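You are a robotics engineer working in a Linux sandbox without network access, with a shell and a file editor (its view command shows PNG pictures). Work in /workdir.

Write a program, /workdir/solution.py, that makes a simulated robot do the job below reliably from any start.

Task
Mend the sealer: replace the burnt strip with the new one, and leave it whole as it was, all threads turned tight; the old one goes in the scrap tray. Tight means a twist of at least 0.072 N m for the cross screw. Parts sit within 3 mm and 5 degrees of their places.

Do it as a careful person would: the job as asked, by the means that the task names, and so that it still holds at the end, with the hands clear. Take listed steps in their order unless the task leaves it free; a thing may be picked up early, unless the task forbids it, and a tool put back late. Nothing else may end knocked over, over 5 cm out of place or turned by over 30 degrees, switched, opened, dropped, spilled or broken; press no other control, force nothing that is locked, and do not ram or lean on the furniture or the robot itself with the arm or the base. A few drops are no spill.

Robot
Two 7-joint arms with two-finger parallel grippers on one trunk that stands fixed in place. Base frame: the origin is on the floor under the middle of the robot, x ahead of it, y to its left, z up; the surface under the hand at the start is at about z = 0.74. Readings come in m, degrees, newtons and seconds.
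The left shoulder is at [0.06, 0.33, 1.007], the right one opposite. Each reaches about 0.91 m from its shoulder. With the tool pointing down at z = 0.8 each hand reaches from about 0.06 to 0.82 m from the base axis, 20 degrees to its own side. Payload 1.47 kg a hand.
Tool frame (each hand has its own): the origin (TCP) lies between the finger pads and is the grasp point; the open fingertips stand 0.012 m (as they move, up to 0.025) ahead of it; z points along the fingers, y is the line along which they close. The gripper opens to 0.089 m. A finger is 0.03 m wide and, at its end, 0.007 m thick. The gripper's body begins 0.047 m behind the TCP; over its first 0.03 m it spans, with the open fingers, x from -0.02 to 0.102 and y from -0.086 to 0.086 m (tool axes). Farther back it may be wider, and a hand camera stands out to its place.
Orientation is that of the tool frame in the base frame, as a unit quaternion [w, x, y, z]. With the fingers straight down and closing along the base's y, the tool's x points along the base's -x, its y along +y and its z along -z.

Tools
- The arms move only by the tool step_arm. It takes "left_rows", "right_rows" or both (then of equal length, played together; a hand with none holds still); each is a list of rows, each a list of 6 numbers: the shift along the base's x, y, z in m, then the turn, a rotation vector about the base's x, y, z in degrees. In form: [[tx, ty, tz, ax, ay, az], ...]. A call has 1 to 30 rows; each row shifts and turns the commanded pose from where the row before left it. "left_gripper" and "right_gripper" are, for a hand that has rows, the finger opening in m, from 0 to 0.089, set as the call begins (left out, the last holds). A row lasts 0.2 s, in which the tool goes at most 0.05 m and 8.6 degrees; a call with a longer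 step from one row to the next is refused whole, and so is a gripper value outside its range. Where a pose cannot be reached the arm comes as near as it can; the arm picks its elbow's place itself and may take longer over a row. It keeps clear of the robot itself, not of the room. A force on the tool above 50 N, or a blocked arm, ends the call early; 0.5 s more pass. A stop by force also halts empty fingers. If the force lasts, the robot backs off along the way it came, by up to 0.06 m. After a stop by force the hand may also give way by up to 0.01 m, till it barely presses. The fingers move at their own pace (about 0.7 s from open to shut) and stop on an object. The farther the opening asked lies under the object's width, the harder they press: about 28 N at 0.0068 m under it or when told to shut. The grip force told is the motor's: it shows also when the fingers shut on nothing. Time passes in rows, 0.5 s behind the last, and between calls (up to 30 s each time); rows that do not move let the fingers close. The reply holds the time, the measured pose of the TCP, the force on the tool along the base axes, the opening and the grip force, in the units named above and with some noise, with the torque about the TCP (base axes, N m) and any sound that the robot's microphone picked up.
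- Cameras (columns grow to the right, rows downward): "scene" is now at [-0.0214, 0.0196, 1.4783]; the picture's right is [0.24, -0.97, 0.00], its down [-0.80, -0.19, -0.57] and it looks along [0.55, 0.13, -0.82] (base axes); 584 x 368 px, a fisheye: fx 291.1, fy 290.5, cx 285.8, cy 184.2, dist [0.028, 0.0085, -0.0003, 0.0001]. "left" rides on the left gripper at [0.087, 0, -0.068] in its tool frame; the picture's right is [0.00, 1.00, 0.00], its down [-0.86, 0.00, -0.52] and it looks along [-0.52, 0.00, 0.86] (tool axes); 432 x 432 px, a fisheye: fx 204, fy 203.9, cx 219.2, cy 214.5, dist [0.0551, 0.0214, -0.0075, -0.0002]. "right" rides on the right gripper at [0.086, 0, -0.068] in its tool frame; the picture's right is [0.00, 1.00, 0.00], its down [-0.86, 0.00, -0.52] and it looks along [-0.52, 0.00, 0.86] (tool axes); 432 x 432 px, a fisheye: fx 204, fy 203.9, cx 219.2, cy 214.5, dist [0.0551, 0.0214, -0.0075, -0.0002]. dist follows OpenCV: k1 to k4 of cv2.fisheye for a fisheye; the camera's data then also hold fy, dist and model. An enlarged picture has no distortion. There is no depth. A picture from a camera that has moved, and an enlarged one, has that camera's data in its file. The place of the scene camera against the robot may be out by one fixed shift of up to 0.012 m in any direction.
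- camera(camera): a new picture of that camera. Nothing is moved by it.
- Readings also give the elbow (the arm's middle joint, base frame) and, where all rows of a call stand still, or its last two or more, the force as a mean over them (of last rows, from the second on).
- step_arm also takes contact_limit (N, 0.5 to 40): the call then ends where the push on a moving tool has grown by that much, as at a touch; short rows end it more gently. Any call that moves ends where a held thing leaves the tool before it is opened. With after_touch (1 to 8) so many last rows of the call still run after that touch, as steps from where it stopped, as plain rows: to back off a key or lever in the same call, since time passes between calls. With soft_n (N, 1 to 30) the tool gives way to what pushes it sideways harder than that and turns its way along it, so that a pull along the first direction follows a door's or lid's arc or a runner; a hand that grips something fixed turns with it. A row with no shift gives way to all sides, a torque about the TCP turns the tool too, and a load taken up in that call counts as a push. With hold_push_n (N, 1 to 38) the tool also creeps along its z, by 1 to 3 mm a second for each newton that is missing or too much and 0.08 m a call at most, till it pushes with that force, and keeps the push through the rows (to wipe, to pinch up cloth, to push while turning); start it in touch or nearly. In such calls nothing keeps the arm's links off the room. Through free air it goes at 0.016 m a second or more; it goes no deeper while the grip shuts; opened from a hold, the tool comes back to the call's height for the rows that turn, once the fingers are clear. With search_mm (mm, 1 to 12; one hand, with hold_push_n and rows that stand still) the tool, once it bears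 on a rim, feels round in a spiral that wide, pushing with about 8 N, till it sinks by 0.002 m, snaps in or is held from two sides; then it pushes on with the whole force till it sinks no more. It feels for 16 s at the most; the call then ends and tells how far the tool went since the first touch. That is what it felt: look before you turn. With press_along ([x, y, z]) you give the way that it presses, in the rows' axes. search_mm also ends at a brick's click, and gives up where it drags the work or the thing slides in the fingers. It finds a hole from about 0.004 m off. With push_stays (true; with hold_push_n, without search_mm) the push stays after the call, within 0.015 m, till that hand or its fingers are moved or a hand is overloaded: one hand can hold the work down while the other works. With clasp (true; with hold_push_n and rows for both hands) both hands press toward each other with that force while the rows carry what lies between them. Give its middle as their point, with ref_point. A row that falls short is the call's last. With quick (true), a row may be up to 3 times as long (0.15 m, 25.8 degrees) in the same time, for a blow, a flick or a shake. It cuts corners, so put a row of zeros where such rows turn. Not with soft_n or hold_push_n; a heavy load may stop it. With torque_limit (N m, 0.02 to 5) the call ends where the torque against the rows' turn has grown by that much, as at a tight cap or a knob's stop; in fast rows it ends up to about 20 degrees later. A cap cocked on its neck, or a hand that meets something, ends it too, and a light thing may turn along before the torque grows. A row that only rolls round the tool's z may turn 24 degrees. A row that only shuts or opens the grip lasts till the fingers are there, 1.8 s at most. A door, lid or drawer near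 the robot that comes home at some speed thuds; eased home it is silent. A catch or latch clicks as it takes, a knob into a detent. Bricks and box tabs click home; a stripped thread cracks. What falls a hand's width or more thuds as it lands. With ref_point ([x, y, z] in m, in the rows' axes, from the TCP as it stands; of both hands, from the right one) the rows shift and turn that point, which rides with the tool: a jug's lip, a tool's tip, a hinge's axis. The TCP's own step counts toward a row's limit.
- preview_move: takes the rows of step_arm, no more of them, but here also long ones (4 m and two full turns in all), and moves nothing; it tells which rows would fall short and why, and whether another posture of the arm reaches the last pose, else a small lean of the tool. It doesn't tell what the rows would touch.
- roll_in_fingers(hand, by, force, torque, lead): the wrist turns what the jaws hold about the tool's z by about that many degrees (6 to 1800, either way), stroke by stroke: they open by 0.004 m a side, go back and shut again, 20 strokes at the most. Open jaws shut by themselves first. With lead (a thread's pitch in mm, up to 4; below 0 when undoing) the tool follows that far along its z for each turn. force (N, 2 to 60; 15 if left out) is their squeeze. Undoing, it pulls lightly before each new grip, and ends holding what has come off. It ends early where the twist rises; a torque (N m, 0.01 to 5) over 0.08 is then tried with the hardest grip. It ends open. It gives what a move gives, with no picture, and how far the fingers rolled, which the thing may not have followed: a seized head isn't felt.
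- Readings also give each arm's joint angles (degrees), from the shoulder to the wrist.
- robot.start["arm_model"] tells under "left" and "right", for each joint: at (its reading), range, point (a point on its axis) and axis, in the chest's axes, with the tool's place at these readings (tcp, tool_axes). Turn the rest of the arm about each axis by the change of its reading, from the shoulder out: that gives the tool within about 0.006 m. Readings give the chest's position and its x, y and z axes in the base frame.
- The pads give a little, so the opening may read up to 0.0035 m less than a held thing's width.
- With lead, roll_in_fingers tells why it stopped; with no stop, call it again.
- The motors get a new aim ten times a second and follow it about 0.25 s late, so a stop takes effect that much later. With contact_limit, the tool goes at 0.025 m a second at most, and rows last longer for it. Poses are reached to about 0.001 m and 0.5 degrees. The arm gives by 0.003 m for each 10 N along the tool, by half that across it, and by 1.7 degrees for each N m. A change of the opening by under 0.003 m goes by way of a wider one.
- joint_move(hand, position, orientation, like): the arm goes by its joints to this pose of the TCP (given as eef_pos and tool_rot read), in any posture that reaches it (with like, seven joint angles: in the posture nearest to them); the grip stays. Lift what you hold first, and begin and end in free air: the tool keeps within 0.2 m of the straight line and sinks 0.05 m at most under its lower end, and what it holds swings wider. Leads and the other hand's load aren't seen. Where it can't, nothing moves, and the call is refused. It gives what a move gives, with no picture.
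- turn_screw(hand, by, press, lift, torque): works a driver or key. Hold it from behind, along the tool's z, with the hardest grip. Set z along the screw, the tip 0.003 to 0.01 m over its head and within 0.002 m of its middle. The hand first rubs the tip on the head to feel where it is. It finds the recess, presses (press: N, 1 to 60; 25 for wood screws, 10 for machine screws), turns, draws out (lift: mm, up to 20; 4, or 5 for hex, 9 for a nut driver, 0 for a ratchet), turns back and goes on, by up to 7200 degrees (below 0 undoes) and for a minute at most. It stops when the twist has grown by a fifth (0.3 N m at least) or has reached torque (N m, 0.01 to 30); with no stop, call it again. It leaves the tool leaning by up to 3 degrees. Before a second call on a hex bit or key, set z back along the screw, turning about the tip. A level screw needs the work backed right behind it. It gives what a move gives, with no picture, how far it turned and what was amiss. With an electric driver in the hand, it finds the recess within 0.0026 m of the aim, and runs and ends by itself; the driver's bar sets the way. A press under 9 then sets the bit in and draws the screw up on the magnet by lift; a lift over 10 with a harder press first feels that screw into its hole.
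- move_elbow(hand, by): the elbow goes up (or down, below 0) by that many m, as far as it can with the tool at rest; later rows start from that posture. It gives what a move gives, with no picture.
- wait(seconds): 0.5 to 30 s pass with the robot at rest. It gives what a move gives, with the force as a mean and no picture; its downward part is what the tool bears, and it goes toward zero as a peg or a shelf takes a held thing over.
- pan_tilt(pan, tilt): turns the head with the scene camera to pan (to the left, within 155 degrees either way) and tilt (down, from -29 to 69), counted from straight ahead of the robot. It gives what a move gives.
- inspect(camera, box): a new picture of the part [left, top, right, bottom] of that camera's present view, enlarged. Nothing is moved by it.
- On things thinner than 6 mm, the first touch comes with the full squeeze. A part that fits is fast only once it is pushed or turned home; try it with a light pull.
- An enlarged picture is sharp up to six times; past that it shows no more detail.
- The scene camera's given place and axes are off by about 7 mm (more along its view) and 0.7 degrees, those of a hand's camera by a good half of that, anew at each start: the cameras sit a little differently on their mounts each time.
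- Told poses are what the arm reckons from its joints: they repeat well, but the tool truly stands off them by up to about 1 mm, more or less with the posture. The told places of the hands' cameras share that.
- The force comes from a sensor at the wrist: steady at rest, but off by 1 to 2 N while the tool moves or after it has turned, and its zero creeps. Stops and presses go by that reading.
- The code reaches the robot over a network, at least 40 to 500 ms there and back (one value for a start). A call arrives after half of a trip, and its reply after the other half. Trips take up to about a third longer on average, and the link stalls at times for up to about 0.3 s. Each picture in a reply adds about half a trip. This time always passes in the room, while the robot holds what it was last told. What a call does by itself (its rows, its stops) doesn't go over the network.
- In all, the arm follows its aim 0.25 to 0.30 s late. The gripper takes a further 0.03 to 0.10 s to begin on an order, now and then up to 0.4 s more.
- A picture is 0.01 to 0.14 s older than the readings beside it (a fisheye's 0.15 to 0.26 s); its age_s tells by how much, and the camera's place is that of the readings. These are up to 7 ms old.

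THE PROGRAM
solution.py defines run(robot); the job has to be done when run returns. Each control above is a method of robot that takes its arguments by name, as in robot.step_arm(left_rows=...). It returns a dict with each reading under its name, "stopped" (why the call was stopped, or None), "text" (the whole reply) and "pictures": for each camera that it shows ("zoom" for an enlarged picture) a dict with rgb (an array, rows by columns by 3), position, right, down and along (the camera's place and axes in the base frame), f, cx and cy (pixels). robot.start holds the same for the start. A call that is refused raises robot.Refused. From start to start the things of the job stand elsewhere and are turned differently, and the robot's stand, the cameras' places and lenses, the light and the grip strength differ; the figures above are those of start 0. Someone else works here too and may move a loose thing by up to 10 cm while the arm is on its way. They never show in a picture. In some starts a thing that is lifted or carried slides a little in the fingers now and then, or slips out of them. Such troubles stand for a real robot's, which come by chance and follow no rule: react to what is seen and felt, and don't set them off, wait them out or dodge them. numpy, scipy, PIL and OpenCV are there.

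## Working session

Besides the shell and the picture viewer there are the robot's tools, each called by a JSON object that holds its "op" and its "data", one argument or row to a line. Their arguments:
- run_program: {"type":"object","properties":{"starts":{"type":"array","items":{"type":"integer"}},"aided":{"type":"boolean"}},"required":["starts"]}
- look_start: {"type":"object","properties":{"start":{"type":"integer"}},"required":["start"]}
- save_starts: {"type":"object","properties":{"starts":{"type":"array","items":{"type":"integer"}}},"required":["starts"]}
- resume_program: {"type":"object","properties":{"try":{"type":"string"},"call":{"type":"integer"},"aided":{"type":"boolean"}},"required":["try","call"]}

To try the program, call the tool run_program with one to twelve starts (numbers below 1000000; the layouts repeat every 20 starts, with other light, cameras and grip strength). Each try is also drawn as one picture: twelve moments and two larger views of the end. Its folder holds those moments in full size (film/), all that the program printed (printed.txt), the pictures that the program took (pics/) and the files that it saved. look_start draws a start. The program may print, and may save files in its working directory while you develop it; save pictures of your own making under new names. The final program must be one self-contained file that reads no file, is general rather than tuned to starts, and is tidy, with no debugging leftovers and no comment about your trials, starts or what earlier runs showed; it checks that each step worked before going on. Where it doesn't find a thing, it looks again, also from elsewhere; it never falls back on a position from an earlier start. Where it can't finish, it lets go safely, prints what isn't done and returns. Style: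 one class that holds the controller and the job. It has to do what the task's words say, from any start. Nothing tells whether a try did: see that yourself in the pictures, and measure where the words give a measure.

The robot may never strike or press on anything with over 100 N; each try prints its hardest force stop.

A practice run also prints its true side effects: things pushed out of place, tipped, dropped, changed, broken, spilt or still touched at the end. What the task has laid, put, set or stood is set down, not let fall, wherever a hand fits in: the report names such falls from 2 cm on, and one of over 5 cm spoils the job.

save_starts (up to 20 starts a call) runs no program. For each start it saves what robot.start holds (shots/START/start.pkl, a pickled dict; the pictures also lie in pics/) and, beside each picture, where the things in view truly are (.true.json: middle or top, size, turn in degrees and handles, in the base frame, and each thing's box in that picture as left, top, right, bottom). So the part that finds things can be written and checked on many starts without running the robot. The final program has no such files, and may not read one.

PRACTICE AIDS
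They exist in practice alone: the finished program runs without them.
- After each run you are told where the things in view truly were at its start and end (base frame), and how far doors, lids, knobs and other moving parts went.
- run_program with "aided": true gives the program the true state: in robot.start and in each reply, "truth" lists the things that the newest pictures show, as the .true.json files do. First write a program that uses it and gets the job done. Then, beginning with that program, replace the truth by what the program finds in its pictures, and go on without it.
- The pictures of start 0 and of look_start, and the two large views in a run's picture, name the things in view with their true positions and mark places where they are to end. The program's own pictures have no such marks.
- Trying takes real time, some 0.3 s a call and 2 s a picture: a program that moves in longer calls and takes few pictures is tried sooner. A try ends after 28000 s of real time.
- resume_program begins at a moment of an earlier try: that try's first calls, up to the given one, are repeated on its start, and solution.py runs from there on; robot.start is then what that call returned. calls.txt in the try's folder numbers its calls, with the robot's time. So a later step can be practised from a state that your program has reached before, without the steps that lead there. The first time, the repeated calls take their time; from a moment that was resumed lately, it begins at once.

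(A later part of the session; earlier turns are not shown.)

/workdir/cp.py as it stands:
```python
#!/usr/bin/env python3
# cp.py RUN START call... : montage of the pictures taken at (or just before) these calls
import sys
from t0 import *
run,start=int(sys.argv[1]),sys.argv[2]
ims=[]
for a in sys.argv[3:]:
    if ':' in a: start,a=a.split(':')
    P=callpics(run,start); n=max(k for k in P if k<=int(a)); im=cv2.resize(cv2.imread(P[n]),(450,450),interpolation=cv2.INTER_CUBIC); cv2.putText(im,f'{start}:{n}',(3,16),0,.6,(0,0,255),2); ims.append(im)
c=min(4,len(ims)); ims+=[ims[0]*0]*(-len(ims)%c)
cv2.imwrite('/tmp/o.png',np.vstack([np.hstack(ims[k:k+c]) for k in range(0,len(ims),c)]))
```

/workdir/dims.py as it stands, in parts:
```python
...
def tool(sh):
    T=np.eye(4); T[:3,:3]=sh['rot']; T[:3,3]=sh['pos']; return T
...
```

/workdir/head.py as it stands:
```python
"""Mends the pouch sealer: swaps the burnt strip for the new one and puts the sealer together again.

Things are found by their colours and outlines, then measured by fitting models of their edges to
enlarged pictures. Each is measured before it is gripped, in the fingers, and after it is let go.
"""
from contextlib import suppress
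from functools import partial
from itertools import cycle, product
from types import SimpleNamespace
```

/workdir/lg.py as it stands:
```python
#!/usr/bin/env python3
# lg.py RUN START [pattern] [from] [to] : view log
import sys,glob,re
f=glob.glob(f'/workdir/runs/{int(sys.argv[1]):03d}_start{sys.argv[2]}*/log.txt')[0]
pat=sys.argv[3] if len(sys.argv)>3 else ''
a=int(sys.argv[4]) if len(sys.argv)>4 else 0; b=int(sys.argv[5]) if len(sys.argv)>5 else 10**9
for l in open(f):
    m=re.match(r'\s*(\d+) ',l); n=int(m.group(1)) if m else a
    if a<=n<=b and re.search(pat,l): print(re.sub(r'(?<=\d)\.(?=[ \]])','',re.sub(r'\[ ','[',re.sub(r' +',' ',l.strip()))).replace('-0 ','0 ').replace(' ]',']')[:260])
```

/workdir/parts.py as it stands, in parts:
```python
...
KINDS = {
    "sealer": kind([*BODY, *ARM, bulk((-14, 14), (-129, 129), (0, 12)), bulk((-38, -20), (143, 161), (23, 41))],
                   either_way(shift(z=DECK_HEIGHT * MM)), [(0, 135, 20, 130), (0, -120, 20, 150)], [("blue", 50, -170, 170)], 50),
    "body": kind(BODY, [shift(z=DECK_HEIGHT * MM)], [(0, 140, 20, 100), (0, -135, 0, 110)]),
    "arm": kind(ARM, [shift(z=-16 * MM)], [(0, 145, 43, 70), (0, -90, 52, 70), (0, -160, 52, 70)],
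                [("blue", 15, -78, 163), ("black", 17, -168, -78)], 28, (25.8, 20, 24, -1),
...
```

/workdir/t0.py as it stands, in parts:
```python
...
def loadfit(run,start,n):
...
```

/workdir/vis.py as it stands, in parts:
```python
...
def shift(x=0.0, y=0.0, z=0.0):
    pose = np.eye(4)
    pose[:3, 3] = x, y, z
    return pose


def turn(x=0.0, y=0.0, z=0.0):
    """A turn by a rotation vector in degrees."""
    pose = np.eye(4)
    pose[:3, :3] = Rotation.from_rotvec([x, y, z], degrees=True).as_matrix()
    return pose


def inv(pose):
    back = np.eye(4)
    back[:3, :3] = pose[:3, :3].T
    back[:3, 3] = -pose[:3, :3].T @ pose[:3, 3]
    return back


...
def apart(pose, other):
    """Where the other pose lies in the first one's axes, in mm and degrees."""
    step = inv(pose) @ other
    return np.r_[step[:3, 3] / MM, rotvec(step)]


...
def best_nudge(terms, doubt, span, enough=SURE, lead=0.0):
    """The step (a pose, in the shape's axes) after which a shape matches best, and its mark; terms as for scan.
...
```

```bash
cd /workdir; ./lg.py 038 203 '' 226 290 | grep -v ' inspect\| camera\| wait' | cut -c1-200; grep -h 'fit[0-9]* *driver H' runs/03[6-8]_start*/log.txt | awk '{print $6}' | sort -n | awk '{a[NR]=$1} END{print NR; for(i=1;i<=40;i++) printf "%s ", a[i]; print ""; for(p=1;p<10;p++) printf "%s ", a[int(NR*p/10)]}'
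```

```text
/workdir/runs/038_start203
226 307 step_ l 4 [481.4 -7.3 960.5] [-0.1 -0.1 90.1] F [0.3, -0.2, -1.2] w 28.8
230 308 fit48 driver H 0.97 moved [0.73 0.03 -0.17 0.56 0 -0.02] at [79.71 12.56 140.44 -68.99 -69.09 69.54]
230 308 DRIVER True tip [-0.1 1.3 158.1] lean [-0.1 0.6] w 28.8
230 308 truth cross screwdriver [74 11 91] yaw -176.0 tilt 86 z [-12 193]
231 309 step_ l 2 [482 -7.5 979.7] [-0.1 -0.1 90.1] F [0.0, 0.0, -1.1] w 28.8
232 311 step_ l 6 [404.2 -137.4 1009.1] [-0.1 -0.1 90.2] F [0.5, 0.0, -1.0] w 28.8
237 312 fit49 body 0.88 moved [0.18 -0.04 0 0 0 -0.11] at [402.72 -19.24 814 0 0 -0.09]
237 312 fit50 right screw 0.88 moved [0.01 -0.07 0.18 0 0 0] at [0.01 -118.07 3.18 0 0 0]
237 312 HEIGHT right screw 0.2 threaded 0
237 312 truth cross screw [-1 -119 -1] yaw -90.0 tilt 0 z [-9 7]
238 314 step_ l 3 [404.2 -137.6 998.6] [0 -0.1 89.7] F [0.2, 0.1, -0.9] w 28.8
239 316 step_ l 8 [404.4 -137.5 984.6] [-0.1 -0.1 89.6] F [0.0, -0.1, -0.7] w 28.8
240 375 turn_ l 0 [402.1 -137.8 981.1] [-0.4 0.6 -82.5] F [-0.2, -0.3, -0.9] w 28.8 [76, 24, -28, 86, 12, 73, 144] turned: -483.0
240 375 turn {'stopped': None, 'time_s': 375.3, 'turned': -483.0}
241 378 step_ l 8 [402.1 -137.4 1011.3] [-0.4 0.5 -82.5] F [-0.2, -0.2, -0.9] w 28.8
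242 384 step_ l 27 [482.7 -7.8 976] [-0.1 0.3 90.3] F [-0.2, 0.5, -1.5] w 28.8 [49, 14, -12, 99, 3, 68, -53]
243 385 step_ l 5 [483.3 -8.3 956.3] [0 0.4 89.7] F [-0.1, 0.3, -0.6] w 28.8
244 389 step_ l 23 [483.8 -8.1 909.2] [0 0.4 89.7] F [0.1, 0.0, 0.3] w 28.8 [48, 17, -11, 105, 4, 58, -54] stopped in row 14 (left hand): TOUCH;
245 390 step_ l 4 [483.3 -8.9 959] [0.1 0.3 89.7] F [0.2, -0.2, -1.0] w 29.2
249 391 fit51 driver H 0.55 moved [-7.76 -0.14 -0.31 -0.31 0 2.81] at [82.28 3.06 140.45 -71.34 -67.34 71.46]
249 391 DRIVER True tip [15.2 0.2 156.9] lean [2.7 0.2] w 29.2
249 391 truth cross screwdriver [76 9 46] yaw -179.0 tilt 86 z [-56 149]
250 394 step_ l 1 [483.4 -8.8 969.3] [0 0.4 89.7] F [0.2, -0.2, -1.2] w 29.2
251 395 step_ l 5 [402.6 -122.7 1009.8] [0.5 0 90.2] F [0.1, 0.1, -0.3] w 29.6
256 396 fit52 body 0.88 moved [0.2 -0.22 0 0 0 -0.07] at [402.74 -19.42 814 0 0 -0.05]
256 396 fit53 right screw 0.88 moved [-0.02 -0.15 0.56 0 0 0] at [-0.02 -118.15 4.81 0 0 0]
256 396 HEIGHT right screw 1.8 threaded 0
256 396 truth cross screw [-1 -119 -0] yaw 111.0 tilt 0 z [-8 8]
257 398 step_ l 3 [401.4 -125.3 1008.8] [-0.1 0.1 90] F [-2.6, -1.4, 11.2] w 29.6
257 398 TROUBLE the left arm fell short of its aim
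258 399 step_ r 1 [329.9 -499.6 1049.6] [-0.1 -0.1 -89.7] F [0.0, 0.3, -0.2] w 57.2
259 401 step_ l 6 [482.8 9.2 954.4] [0.1 0 90] F [-0.2, -0.1, -0.8] w 29.2
259 401 TROUBLE the left arm fell short of its aim
260 402 step_ l 1 [483.8 5.2 954.9] [0.1 -0.1 90.2] F [0.0, -0.1, -0.9] w 29.2
261 403 step_ l 23 [483.8 4.9 945.2] [0.1 -0.1 90.2] F [-0.4, 0.0, 0.5] w 29.2 [45, 14, -8, 104, 2, 63, -54] stopped in row 5 (left hand): TOUCH;
262 405 step_ l 4 [482.8 5.7 994.6] [0.3 -0.1 90.2] F [-0.1, 0.0, -1.1] w 29.2
266 406 fit54 driver H 0.08 moved [-2.32 0 0.07 0.36 0.01 -7.38] at [81.13 13.58 140.11 -65.35 -71.02 66.13]
266 406 fit55 driver H 0.12 moved [-0.05 -30.06 0.1 0.29 -0.02 -4.17] at [81.22 17.25 170.03 -67.75 -69.64 68.5]
266 406 DRIVER False tip [16.9 0.3 193.1] lean [2.7 0.2] w 29.2
266 406 truth cross screwdriver [88 45 84] yaw 69.0 tilt 96 z [-19 188]
267 410 step_ l 2 [483.1 8.3 990.1] [0.1 0 90.2] F [0.1, -0.1, -0.8] w 29.2
268 413 step_ l 23 [483.2 7.1 945.2] [0.1 -0.1 90.2] F [-0.4, 0.0, 0.4] w 29.2 [44, 13, -7, 104, 2, 63, -54] stopped in row 14 (left hand): TOUCH;
269 414 step_ l 4 [482.7 8.6 995.4] [0.3 -0.1 90.2] F [-0.2, 0.2, -0.9] w 29.2
273 415 fit56 driver H 0.05 moved [-1.89 0.05 0.09 -2.31 -0.01 -5.97] at [81.18 17 140.3 -68.28 -72.38 65.95]
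273 415 fit57 driver H 0.18 moved [6.1 -23.01 -0.05 0.32 0 -2.03] at [81.42 26.06 162.97 -69.3 -68.57 70.07]
273 415 DRIVER False tip [16.9 0.3 193.1] lean [2.7 0.2] w 29.2
273 415 truth cross screwdriver [88 48 84] yaw 70.0 tilt 95 z [-19 188]
274 424 step_ r 26 [419 -250 950.8] [-0.1 0.1 89.8] F [0.4, 0.0, 0.0] w 57.2 [15, -19, -3, 139, -1, 60, 103]
275 427 step_ l 14 [479.8 9.6 979.5] [3.6 67.8 165.4] F [2.1, 1.3, -3.7] w 29.2
276 428 step_ l 2 [480.2 8.7 969.9] [3.4 67.8 165.4] F [0.0, -0.1, -0.9] w 29.2
280 430 fit58 driver H 0.26 moved [-6.54 -0.23 0.22 3.44 0.01 8.51] at [91.93 1.63 125.82 5.58 61.16 -160.75]
280 430 fit59 driver H 0.75 moved [16.66 -16.52 0.04 -0.87 0.26 -39.25] at [68.66 13.29 137.06 18.65 -55.92 131.21]
281 433 step_ r 1 [418.9 -250 950.7] [-0.1 0.1 90] F [0.1, 0.2, -0.3] w 66.4
282 436 step_ r 9 [447 -111.5 1011.7] [42.2 -21.1 48] F [0.1, 0.0, 0.2] w 66.4
283 441 step_ r 25 [448.3 -40.8 943.1] [42 -21.4 48] F [-0.1, -3.6, 2.6] w 66.8 [29, -4, -6, 136, 63, 46, 107]
284 443 step_ r 1 [451.2 -47.5 943.4] [42.1 -21.7 46.8] F [2.5, -12.7, 2.2] w 0.0
284 443 TROUBLE the right hand missed the driver
285 444 step_ r 1 [447.9 -45.1 944.3] [42 -21.7 47.4] F [-3.0, -11.0, 5.1] w 12.0
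286 447 step_ r 13 [445.6 -75.8 976.8] [42.4 -21.4 47.7] F [-0.4, 0.1, 0.1] w 12.0
287 453 step_ r 30 [334.6 -486.6 1049.5] [-2.3 1.4 -96.1] F [-0.2, -0.1, -0.7] w 12.0 [20, -40, -35, 130, -22, 87, -90]
288 454 step_ r 1 [330.9 -499.5 1050.6] [0.1 0 -89.8] F [-0.1, -0.2, -0.4] w 12.0
289 455 step_ l 2 [479.9 8.7 996.7] [3.9 67.4 165.6] F [-0.3, 0.2, -0.5] w 28.4
289 455 TROUBLE the left arm fell short of its aim
289 455 END real 749
1010
0.05 0.08 0.12 0.18 0.26 0.31 0.55 0.75 0.78 0.80 0.80 0.81 0.81 0.81 0.81 0.81 0.81 0.81 0.81 0.81 0.81 0.81 0.82 0.82 0.82 0.82 0.82 0.83 0.83 0.83 0.83 0.84 0.84 0.84 0.84 0.84 0.85 0.85 0.85 0.85 
0.91 0.91 0.92 0.93 0.94 0.95 0.96 0.97 0.98 
```

```bash
cd /workdir; grep -n 'PASSABLE\|^SURE\|FOUND' vis.py | head; sed -n '/^def best_nudge/,/^def [a-z_]*(.*$/p' vis.py | head -70; cat t0.py; ./cp.py 038 203 247 271 278
```

```text
208:SURE, FOUND, PASSABLE = 0.72, 0.6, 0.5
377:    return nearest if nearest[1] >= max(best[1] - lead, PASSABLE) else best
def best_nudge(terms, doubt, span, enough=SURE, lead=0.0):
    """The step (a pose, in the shape's axes) after which a shape matches best, and its mark; terms as for scan.

    Far steps are tried until a mark is good enough; one must beat the nearest step's mark by the lead.
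    """
    def refine(step):
        numbers, mark = adjust([(view, form, partial(nudge, seen @ step), covers)
                                for view, form, seen, covers in terms], doubt)
        return nudge(step, numbers), mark

    best = nearest = refine(np.eye(4))
    middle = np.eye(4)
    for share in (1, 0.5) if np.any(span) and terms else ():
        if best[1] >= enough:
            break
        nudges = scan([(view, form, seen @ middle, covers) for view, form, seen, covers in terms], np.multiply(span, share))
        best = max(best, *(refine(nudge(middle, by)) for by in nudges), key=lambda result: result[1])
        middle = best[0]
    return nearest if nearest[1] >= max(best[1] - lead, PASSABLE) else best


def tint(image, white):
import sys,time,pickle
from types import SimpleNamespace
from functools import partial
exec(open('/workdir/vis.py').read()+open('/workdir/parts.py').read())
src=open('/workdir/devjob.py').read(); exec(src[src.index('def overlay'):src.index('class DevJob')])
np.set_printoptions(precision=2,suppress=True,linewidth=200)
import glob
import json,os
_IDX={}
def rundir(run,start): return glob.glob(f'/workdir/runs/{run:03d}_start{start}')[0] if glob.glob(f'/workdir/runs/{run:03d}_start{start}') else glob.glob(f'/workdir/runs/{run:03d}_start{start}*')[0]
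def _key(l): return tuple(np.round(np.r_[l['position'],l['along'],l['f'],l['cx'],l.get('age_s',0)],4))
def loadpic(png):
    p=json.load(open(png[:-4]+'.json')); p['rgb']=cv2.imread(png)[:,:,::-1].copy(); return p
def loadfit(run,start,n):
    R=rundir(run,start)
    if R not in _IDX:
        fs=sorted(glob.glob(R+'/pics/*.json')); _IDX[R]=(fs,np.array([_key(json.load(open(f))) for f in fs]))
    d=pickle.load(open(f'{R}/fits/{n}.pkl','rb')); fs,K=_IDX[R]
    for v in d['views']:
        f=fs[np.abs((K-_key(v['lens']))*(1e3,1e3,1e3,1e3,1e3,1e3,.1,.1,100)).sum(1).argmin()]; v['file']=f[:-5]+'.png'
        v['image']=make_view(loadpic(v['file']))['image']
    d['covers']=[[(f,inv(v['pose'])@p,.0003) for f,p in v['hands']]+[(KINDS[k].form,inv(v['pose'])@p,-.0003) for k,p in d['things'].items() if k in KINDS] for v in d['views']]
    return d
def fitlist(run,start,name):
    import re
    return [(int(m.group(1)),m.group(2)=='H',float(m.group(3))) for l in open(rundir(run,start)+'/log.txt') for m in [re.search(r'fit(\d+) '+name+r' (H?) *([\d.]+)',l)] if m]
def refit(d,doubt=None,span='same',pose=None):
    pose=d['pose'] if pose is None else pose
    by,m=best_nudge([(v,KINDS[d['name']].form,inv(v['pose'])@pose,c) for v,c in zip(d['views'],d['covers'])],d['doubt'] if doubt is None else doubt,d['span'] if isinstance(span,str) else span)
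    return pose@by,m
def show(items,out='/tmp/o.png',cols=4):
    a=[overlay(v,KINDS[d['name']].form,inv(v['pose'])@p,c) for d,p in items for v,c in zip(d['views'],d['covers'])]
    a=[i for i,n in a if n>2]; c=min(cols,len(a)); a+=[a[0]*0]*(-len(a)%c)
    cv2.imwrite(out,np.vstack([np.hstack(a[k:k+c]) for k in range(0,len(a),c)]))
def big(v,form,seen,covers,size=520,at=None,mm=50):
    W=v['image'].shape[0]; o=np.zeros(2); w=W
    if at is not None:
        p=apply(seen,np.multiply(at,MM)); c=project(v,p); w=v['lens']['f']*mm*MM/np.linalg.norm(p); o=c-w/2
    k=size/w
    im=cv2.warpAffine(np.ascontiguousarray(v['image'][:,:,::-1]).astype(np.uint8),np.array([[k,0,-o[0]*k],[0,k,-o[1]*k]]),(size,size),flags=cv2.INTER_CUBIC)
    pts,px,n,sc,sl=expected_edges(v,form,seen,covers)
    if len(pts):
        off,cl=find_edges(v,px,n,np.maximum(np.maximum(0.4,3*sl)*sc,1.9))
        for u,f,c,s in zip(px,off,cl,sc*sl):
            cv2.circle(im,tuple(int(round(x*4)) for x in (u-o)*k),5,(0,255,0) if c>.3 and abs(f)<2*np.hypot(.4,s) else (255,0,255),-1,cv2.LINE_AA,2)
    return im
def closeups(items,at,mm,cols=3,size=500):
    ims=[]
    for d in items:
        form=KINDS[d['name']].form; pose=refit(d,span=None,pose=d['result'])[0]
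        def merit(vc):
            p=apply(inv(vc[0]['pose'])@pose,np.multiply(at,MM)); return vc[0]['lens']['f']/np.linalg.norm(p)*inside(vc[0],project(vc[0],p))*(p[2]>0)
        v,c=max(zip(d['views'],d['covers']),key=merit); ims.append(big(v,form,inv(v['pose'])@pose,c,size,at,mm))
    c=min(cols,len(ims)); ims+=[ims[0]*0]*(-len(ims)%c)
    cv2.imwrite('/tmp/o.png',np.vstack([np.hstack(ims[k:k+c]) for k in range(0,len(ims),c)]))

def callpics(run,start):
    R=rundir(run,start); fs=sorted((f for f in glob.glob(R+'/pics/*.png') if not os.path.basename(f).startswith('000')),key=lambda f:int(os.path.basename(f).split('_')[0]))
    cs=[int(l.split()[0]) for l in open(R+'/calls.txt') if l.split()[-1] in ('camera','inspect')]
    return dict(zip(cs[::-1],fs[::-1]))
```

View /tmp/o.png

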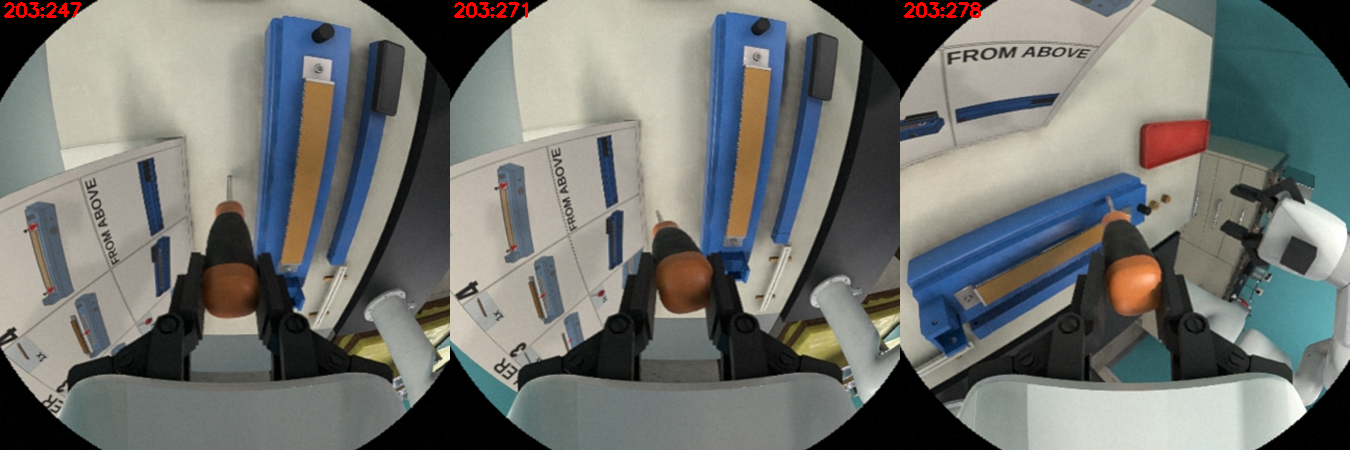

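```bash
cd /workdir; sed -n '/^def scan/,/^def best_nudge/p' vis.py; cat > /tmp/w1.py <<'E'
import sys; sys.path.insert(0,'/workdir')
from t0 import *
for n in (51,54,56,58):
    d=loadfit(38,203,n); tool=d['views'][0]['hands'][0][1]
    print(n,'doubt',d['doubt'],'span',d['span'], 'grip', apart(np.eye(4),inv(d['pose'])@tool))
    for doubt,span in (((5,5,2,4,.7,5),(25,35,6,8,0,40)),((5,5,3,4,.7,5),(25,50,9,10,0,40)),((5,5,3,4,.7,5),(20,50,0,0,0,30))):
        t=time.time(); by,m=best_nudge([(v,KINDS['driver'].form,inv(v['pose'])@d['pose'],c) for v,c in zip(d['views'],d['covers'])],doubt,span,0.88,0.12)
        p=d['pose']@by; tip=(inv(tool)@p@shift(y=.1525))[:3,3]*1000
        print('   ',span,round(m,2),'tip',tip,'axis',(inv(tool)@p)[:3,1],round(time.time()-t,1))
E
python3 /tmp/w1.py
```

```text
def scan(terms, span):
    """Tries a grid of nudges up to the span and gives the best few that differ.

    A term is (view, shape, its pose in the camera's axes, covers).
    """
    corners = terms[0][1]["edges"][:, None, :3] / MM
    levers = np.r_[1, 1, 1, np.radians(np.linalg.norm(np.cross(corners, EYE), axis=2).max(0)) / 2]
    step = 0.6
    while np.prod(2 * np.round(span * levers / step) + 1) > 12000:
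        step *= 1.1
    ticks = [np.arange(-count, count + 1) * step / lever for count, lever in zip(np.round(span * levers / step), levers)]
    shifts, turns = (np.stack(np.meshgrid(*axes), -1).reshape(-1, 3) for axes in (ticks[:3], ticks[3:]))
    scores = np.zeros((len(turns), len(shifts)))
    for view, form, seen, covers in terms:
        points, _, normals, scale, _ = expected_edges(view, form, seen, covers)
        if len(points) < 3:
            continue
        field = cv2.GaussianBlur(grain(view["image"]), (0, 0), 0.3 + 0.4 * step * np.median(scale))
        every = slice(None, None, 1 + len(points) // 150)
        points, (nx, ny) = points[every], normals[every].T
        for score, spin in zip(scores, turns):
            pixels = project(view, apply(seen, apply(turn(*spin), points) + shifts[:, None] * MM))
            found = sample(field, pixels)
            score += ((found[..., 0] * (nx * nx - ny * ny) + found[..., 1] * 2 * nx * ny) * inside(view, pixels)).sum(1)
    nudges = np.hstack([np.tile(shifts, (len(turns), 1)), np.repeat(turns, len(shifts), 0)])
    scores, best = scores.ravel(), []
    for _ in range(3):
        best.append(nudges[scores.argmax()])
        scores[np.linalg.norm((nudges - best[-1]) * levers, axis=1) < 2.5 * step] = -np.inf
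    return best


def best_nudge(terms, doubt, span, enough=SURE, lead=0.0):
51 doubt (3, 0.4, 0.3, 1.5, 4, 0) span (5, 0, 0, 3, 10, 0) grip [   0.02   -4.68    0.22    0.07 -127.86 -126.63]
    (25, 35, 6, 8, 0, 40) 0.91 tip [ -0.96   1.34 202.03] axis [-0.01  0.01  1.  ] 1.2
    (25, 50, 9, 10, 0, 40) 0.7 tip [ -5.09   1.45 214.95] axis [0.   0.01 1.  ] 1.1
    (20, 50, 0, 0, 0, 30) 0.91 tip [ -1.27   1.35 203.15] axis [-0.01  0.01  1.  ] 0.7
54 doubt (3, 0.4, 0.3, 1.5, 4, 0) span (5, 0, 0, 3, 10, 0) grip [  7.64 -41.27   0.5    3.04 126.17 125.62]
    (25, 35, 6, 8, 0, 40) 0.38 tip [-15.24  29.49 143.97] axis [-0.12  0.14  0.98] 0.9
    (25, 50, 9, 10, 0, 40) 0.44 tip [ 44.43  30.45 120.98] axis [0.15 0.19 0.97] 1.0
    (20, 50, 0, 0, 0, 30) 0.12 tip [ 12.14   1.07 143.07] axis [-0.04  0.01  1.  ] 1.0
56 doubt (3, 0.4, 0.3, 1.5, 4, 0) span (5, 0, 0, 3, 10, 0) grip [  7.65 -41.22   0.51   3.04 126.16 125.62]
    (25, 35, 6, 8, 0, 40) 0.4 tip [-48.91  32.8  169.48] axis [-0.22  0.13  0.97] 0.9
    (25, 50, 9, 10, 0, 40) 0.3 tip [ 33.63  28.1  151.01] axis [0.17 0.11 0.98] 1.0
    (20, 50, 0, 0, 0, 30) 0.12 tip [  5.05   1.09 169.17] axis [0.02 0.01 1.  ] 1.1
58 doubt (3, 0.4, 0.3, 1.5, 4, 0) span (5, 0, 0, 3, 10, 0) grip [  7.64 -41.28   0.59   3.02 126.16 125.62]
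    (25, 35, 6, 8, 0, 40) 0.4 tip [ 38.31  20.14 211.04] axis [0.1  0.15 0.98] 1.0
    (25, 50, 9, 10, 0, 40) 0.24 tip [ 43.77  20.45 234.69] axis [0.21 0.14 0.97] 1.0
    (20, 50, 0, 0, 0, 30) 0.55 tip [-43.52   1.78 198.93] axis [-0.22  0.02  0.97] 0.9
```

```bash
cd /workdir; cat > /tmp/w2.py <<'E'
import sys; sys.path.insert(0,'/workdir')
from t0 import *
for n in (54,56,58):
    d=loadfit(38,203,n); tool=d['views'][0]['hands'][0][1]
    for lean in (0,4,-4,8,-8,12,-12):
        pose=tool@shift(z=.02)@turn(x=lean)@shift(z=-.02)@inv(tool)@d['pose']
        t=time.time(); by,m=best_nudge([(v,KINDS['driver'].form,inv(v['pose'])@pose,c) for v,c in zip(d['views'],d['covers'])],(5,5,1,2,.7,5),(25,35,0,0,0,40),0.88,0.12)
        p=pose@by; tip=(inv(tool)@p@shift(y=.1525))[:3,3]*1000
        print(n,lean,round(m,2),'tip',tip,'axis',(inv(tool)@p)[:3,1],round(time.time()-t,1))
E
python3 /tmp/w2.py; for t in arm pin cover 'new strip' 'burnt strip' 'left screw' 'right screw'; do echo -n "$t: "; grep -h "fit[0-9]* *$t H" runs/03[6-8]_start*/log.txt | sed 's/.* H *//' | awk '{print $1}' | sort -n | awk '{a[NR]=$1} END{printf "%d | ", NR; for(i=1;i<=14;i++) printf "%s ", a[i]; printf "| %s %s\n", a[int(NR*.1)], a[int(NR*.5)]}'; done
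```

```text
54 0 0.12 tip [ -1.24   1.29 192.48] axis [-0.09  0.01  1.  ] 1.1
54 4 0.03 tip [ -1.49  -8.15 164.47] axis [-0.06 -0.05  1.  ] 1.0
54 -4 0.13 tip [109.43   6.67 122.1 ] axis [0.66 0.05 0.75] 1.0
54 8 0.3 tip [-67.84 -30.1  215.  ] axis [-0.35 -0.14  0.93] 0.9
54 -8 0.08 tip [ 15.73  24.13 192.63] axis [0.04 0.14 0.99] 1.0
54 12 0.89 tip [-46.63 -29.27 189.79] axis [-0.28 -0.16  0.95] 0.9
54 -12 0.5 tip [-32.05  42.81 206.75] axis [-0.41  0.21  0.89] 0.8
56 0 0.18 tip [  4.46   1.03 170.21] axis [0.01 0.01 1.  ] 1.1
56 4 0.49 tip [-81.76 -11.48 181.08] axis [-0.52 -0.06  0.85] 0.9
56 -4 0.05 tip [  5.57  11.37 177.21] axis [0.09 0.07 0.99] 1.1
56 8 0.29 tip [-71.62 -30.61 221.73] axis [-0.35 -0.14  0.93] 0.7
56 -8 0.08 tip [ 17.3   23.07 192.74] axis [0.05 0.13 0.99] 0.9
56 12 0.81 tip [-100.47  -33.67  190.  ] axis [-0.56 -0.15  0.82] 0.8
56 -12 0.48 tip [-33.24  43.22 209.69] axis [-0.38  0.21  0.9 ] 0.7
58 0 0.74 tip [-104.01   -2.51  152.82] axis [-0.6  -0.01  0.8 ] 0.9
58 4 0.93 tip [-97.58 -10.53 142.27] axis [-0.61 -0.07  0.79] 0.5
58 -4 0.51 tip [ 60.12   9.42 191.99] axis [0.25 0.05 0.97] 1.2
58 8 0.59 tip [-42.18 -29.48 223.99] axis [-0.23 -0.14  0.96] 0.8
58 -8 0.41 tip [-12.87  23.55 184.1 ] axis [-0.3   0.14  0.95] 0.8
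58 12 0.8 tip [-114.86  -26.13  129.75] axis [-0.69 -0.17  0.71] 0.7
58 -12 0.83 tip [-157.01   18.36  112.98] axis [-0.86  0.1   0.5 ] 0.6
arm: 121 | 0.93 0.93 0.94 0.97 0.97 0.97 0.98 0.98 0.98 0.98 0.99 0.99 0.99 0.99 | 0.99 1.00
pin: 117 | 0.82 0.83 0.85 0.85 0.86 0.86 0.87 0.89 0.91 0.91 0.91 0.92 0.92 0.92 | 0.91 0.98
cover: 94 | 0.51 0.61 0.63 0.63 0.67 0.69 0.69 0.71 0.71 0.71 0.71 0.72 0.72 0.72 | 0.71 0.77
new strip: 54 | 0.71 0.72 0.73 0.73 0.74 0.74 0.75 0.75 0.75 0.76 0.76 0.77 0.77 0.77 | 0.74 0.79
burnt strip: 36 | 0.67 0.77 0.79 0.80 0.80 0.80 0.81 0.81 0.81 0.82 0.82 0.82 0.83 0.83 | 0.79 0.85
left screw: 105 | 0.75 0.76 0.78 0.80 0.80 0.82 0.82 0.83 0.83 0.83 0.85 0.85 0.86 0.86 | 0.83 0.94
right screw: 113 | 0.38 0.49 0.53 0.55 0.57 0.61 0.68 0.80 0.82 0.83 0.86 0.86 0.86 0.86 | 0.86 0.96
```

```bash
cd /workdir; grep -h TROUBLE runs/03[6-8]_start*/log.txt | sed 's/.*TROUBLE //; s/[0-9.]\+ mm/N mm/' | cut -c1-110 | sort | uniq -c | sort -rn; cat devjob.py | sed -n '/^class DevJob/,$p'; cat build.sh
```

```text
     25 the right screw does not come free
     13 the right screw slipped out of the fingers
      8 the right screw is nowhere to be seen
      7 the right screw lies out of reach
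      7 the left screw slipped out of the fingers
      7 the left screw does not come free
      6 the left screw is nowhere to be seen
      4 the left screw lies out of reach
      4 the left arm fell short of its aim
      4 the driver slipped out of the fingers
      3 the right screw is not to be seen in its hole
      3 the left hand has met something on its way
      2 the right screw could not be gripped
      2 the pin stopped N mm short of its place
      1 the right hand missed the driver
      1 the driver lies out of reach
      1 the cover slipped out of the fingers
      1 the arm stopped N mm short of its place
      1 the arm has not met its stop
class DevJob(Job):
    def __init__(s, robot):
        s.f = open('log.txt', 'w', buffering=1); print(os.getcwd(), file=s.f); s.n = 0; s.t0 = time.time(); s.first = 0; s.nfit = 0
        os.makedirs('fits', exist_ok=True)
        if RESUME:
            s.robot = robot; d = pickle.load(open(RESUME, 'rb')); s.__dict__.update(d); s.pans = cycle((0, 14, -14))
            for t in s.things.values(): t.kind = KINDS[t.name]
            for t in s.things.values(): t.doubt = STEADY if t.name == 'body' else AT_REST
            s.note(robot.start)
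            if SYNC: s.call('wait', seconds=0.5); s.aim = dict(s.tool)
        else: super().__init__(robot)
    def log(s, *a): print(f"{s.n:4d} {s.reading.get('time_s', 0):6.0f}", *a, file=s.f)
    def call(s, control, **k):
        s.n += 1
        if time.time() - s.t0 > CAP: raise TimeoutError
        r = super().call(control, **k)
        if control not in ('camera', 'inspect') and (control != 'wait' or r.get('sound')):
            h = s.lasthand = k.get('hand') or ('left' if 'left_rows' in k else 'right' if 'right_rows' in k else getattr(s, 'lasthand', 'left')); T = s.tool[h]
            extra = ' | '.join(l for l in r['text'].split('\n') if l and not l.startswith(('time_s', 'left_', 'right_', 'left joints', 'right joints', 'chest', 'head pan')))
            extra = extra.replace("the commanded pose now lies on the row's line, as far along as the tool got", '').replace('the force on the tool changed by as much as was asked', 'TOUCH')
            s.log('  ', control[:5], h[0], len(k.get(h + '_rows', ())), np.round(T[:3, 3] * 1000, 1), np.round(rotvec(T @ DOWN), 1), 'F', r[h + '_ft_force'], 'w', round(s.opening(h), 1), [round(q) for q in r[h + '_joint angles']] if control != 'step_arm' or len(k[h + '_rows']) > 14 else '', extra[:400])
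            if control == 'turn_screw': s.log('  turn', {a: b for a, b in r.items() if not a.startswith(('left', 'right', 'chest', 'head', 'text', 'pictures', 'truth'))})
        return r
    def match(s, thing, views, doubt, span):
        pose, mark = super().match(thing, views, doubt, span)
        if getattr(s, 'quiet', 0):
            if np.any(span): s.jviews = views; s.jmarks.append([])
            else: s.jmarks[-1].append(round(mark, 2))
            return pose, mark
        s.nfit += 1
        b = s.things['body'].pose
        s.log(f'fit{s.nfit}', thing.name, 'H' if thing.hand else '', f'{mark:.2f}', 'moved', apart(thing.pose, pose), 'at', apart(b, pose) if b is not None and thing.name != 'body' else apart(np.eye(4), pose))
        if (mark < SAVE_BELOW) and views:
            ims = [overlay(v, thing.kind.form, inv(v['pose']) @ pose, s.covers(v, thing)) for v in views]
            ims = [i for i, n in ims if n > 2][-5:] or [ims[0][0]]
            cv2.imwrite(f'fits/{s.nfit}.jpg', np.hstack(ims))
        pickle.dump(dict(name=thing.name, pose=thing.pose, result=pose, mark=mark, doubt=doubt, span=span, hand=thing.hand, tool=dict(s.tool), views=[{k: x for k, x in v.items() if k != 'image'} for v in views], things={n: t.pose for n, t in s.things.items() if t.pose is not None and t is not thing}), open(f'fits/{s.nfit}.pkl', 'wb'))
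        return pose, mark
    def judge_screw(s, screw, hand, poses, doubt):
        s.quiet = 1; s.jmarks = []; s.jviews = []; t = time.time()
        try: pose, mark = super().judge_screw(screw, hand, poses, doubt)
        finally: s.quiet = 0
        s.nfit += 1; b = s.things['body'].pose; k = int(np.argmax([sum(sorted(m)[-2:]) for m in s.jmarks]))
        s.log(f'JUDGE fit{s.nfit}', hand, f'{mark:.2f}', 'lie', k, 'of', len(poses), s.jmarks[k], 'from', np.round(apart(b, poses[0])[:3]), 'at', np.round(apart(b, pose)[:3]), 'askew' * (doubt is ASKEW), f'{time.time() - t:.0f}s')
        pickle.dump(dict(name=screw.name, pose=poses[0], poses=poses, result=pose, mark=mark, doubt=doubt[0], span=doubt[1], hand=None, tool=dict(s.tool), views=[{k: x for k, x in v.items() if k != 'image'} for v in s.jviews], things={n: t.pose for n, t in s.things.items() if t.pose is not None and t is not screw}), open(f'fits/{s.nfit}.pkl', 'wb'))
        s.jviews = []
        return pose, mark
    def unthread(s, hand, screw):
        n = s.n; r = super().unthread(hand, screw); s.log('UNTHREAD', screw.name, r, 'calls', s.n - n); return r
    def truth(s, name):
        t = s.reading.get('truth') or []
        t = t.get('things', []) if isinstance(t, dict) else t
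        key = {'cover': 'strip cover', 'arm': 'sealer arm', 'driver': 'screwdriver', 'body': 'sealer body', 'tray': 'scrap tray'}.get(name, name.split()[-1] if 'screw' in name else name)
        b = s.things['body'].pose
        for x in t:
            if key in x['name'] and (key != 'screw' or 'driver' not in x['name']) and 'centre' in x:
                s.log('  truth', x['name'], np.round((np.array(x['centre']) - b[:3, 3]) * 1000), 'yaw', x.get('yaw'), 'tilt', x.get('tilt'), 'z', np.round((np.array(x.get('foot_top_z', [0, 0])) - b[2, 3]) * 1000))
    def spot(s, thing, hand, point):
        r = super().spot(thing, hand, point)
        s.log('SPOT', thing.name, hand, r and apart(s.things['body'].pose, thing.pose), 'askew' * (thing.doubt is ASKEW)); s.truth(thing.name)
        return r
    def release(s, hand, thing, pose):
        try: super().release(hand, thing, pose)
        finally: s.log('RELEASED', thing.name, None if thing.pose is None else apart(pose, thing.pose)); s.truth(thing.name)
    def calibrate(s, hand):
        try: super().calibrate(hand)
        finally: s.log('CAL', hand, f'{LASTMARK[0]:.2f}', s.correction.get(hand), apart(np.eye(4), s.things['body'].pose))
    def steps(s):
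        L = PLAN(s, super().steps()); s.titles = [t for t, _ in L]
        return L[s.first:LAST]
    def attempt(s, title, step):
        if title in getattr(s, 'titles', ()):
            k = s.titles.index(title); s.log('STEP', k, title, f'real {time.time() - s.t0:.0f}')
            d = {a: b for a, b in s.__dict__.items() if a not in ('robot', 'f', 't0', 'pans')}; d['first'] = k
            d['things'] = {n: SimpleNamespace(**{**t.__dict__, 'kind': None}) for n, t in s.things.items()}
            if not os.path.exists(f'state{k}.pkl'): pickle.dump(d, open(f'state{k}.pkl', 'wb'))
        def logged():
            try: step()
            except (RuntimeError, s.robot.Refused) as e: s.log('TROUBLE', e); raise
        return super().attempt(title, logged)
    def sight_driver(s):
        ok = super().sight_driver(); g = inv(s.things['driver'].grip)
        s.log('DRIVER', ok, 'tip', np.round((g @ BIT)[:3, 3] * 1000, 1), 'lean', np.round(np.degrees(g[:2, 1]), 1), 'w', round(s.opening('left'), 1)); s.truth('driver')
        return ok
    def sight_screw(s, screw):
        h = super().sight_screw(screw); s.log('HEIGHT', screw.name, round(h * 1000, 1), 'threaded', s.threaded.get(screw.name)); s.truth(screw.name)
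        return h
    def shove(s, hand, thing, start, way, pressing):
        s.log('DRAG', thing.name, hand, np.round(way * 1000), 'from', apart(s.things['body'].pose, thing.pose), 'pressing' * pressing)
        super().shove(hand, thing, start, way, pressing)
    def roll_over(s, thing):
        s.log('ROLL', thing.name, thing.hand, np.round(thing.grip[:3, 2], 1)); super().roll_over(thing)
    def note(s, reply):
        held = [t for t in s.things.values() if t.hand]; super().note(reply)
        for t in held:
            if not t.hand: s.log('SLIP', t.name, 'induced' if getattr(s, 'inducing', 0) else 'real', apart(s.things['body'].pose, t.last))
    def let_go(s):
        if LETGO: super().let_go()
def run(robot):
    j = DevJob(robot); SETUP(j)
    try: j.run()
    except TimeoutError: j.log('CAPPED'); return
    except Exception: j.log(traceback.format_exc()); raise
    if LAST and LAST < len(j.titles): j.attempt(j.titles[LAST], lambda: None)
    j.log('END', f'real {time.time() - j.t0:.0f}')
def PLAN(s, L): return L
def SETUP(j): pass
#!/bin/bash
# ./build.sh            -> final program ; ./build.sh "RESUME=None; LAST=4" [plan.py] -> with dev hooks
cd /workdir
if [ -z "$1" ]; then cat head.py vis.py parts.py job.py > solution.py
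else (cat head.py vis.py parts.py job.py; echo; echo "RESUME=None; SYNC=False; CAP=4500; LAST=None; SAVE_BELOW=0.72; LETGO=False; TRIES=3; $1"; cat devjob.py $2) > solution.py; fi
python3 -c "import solution"
```

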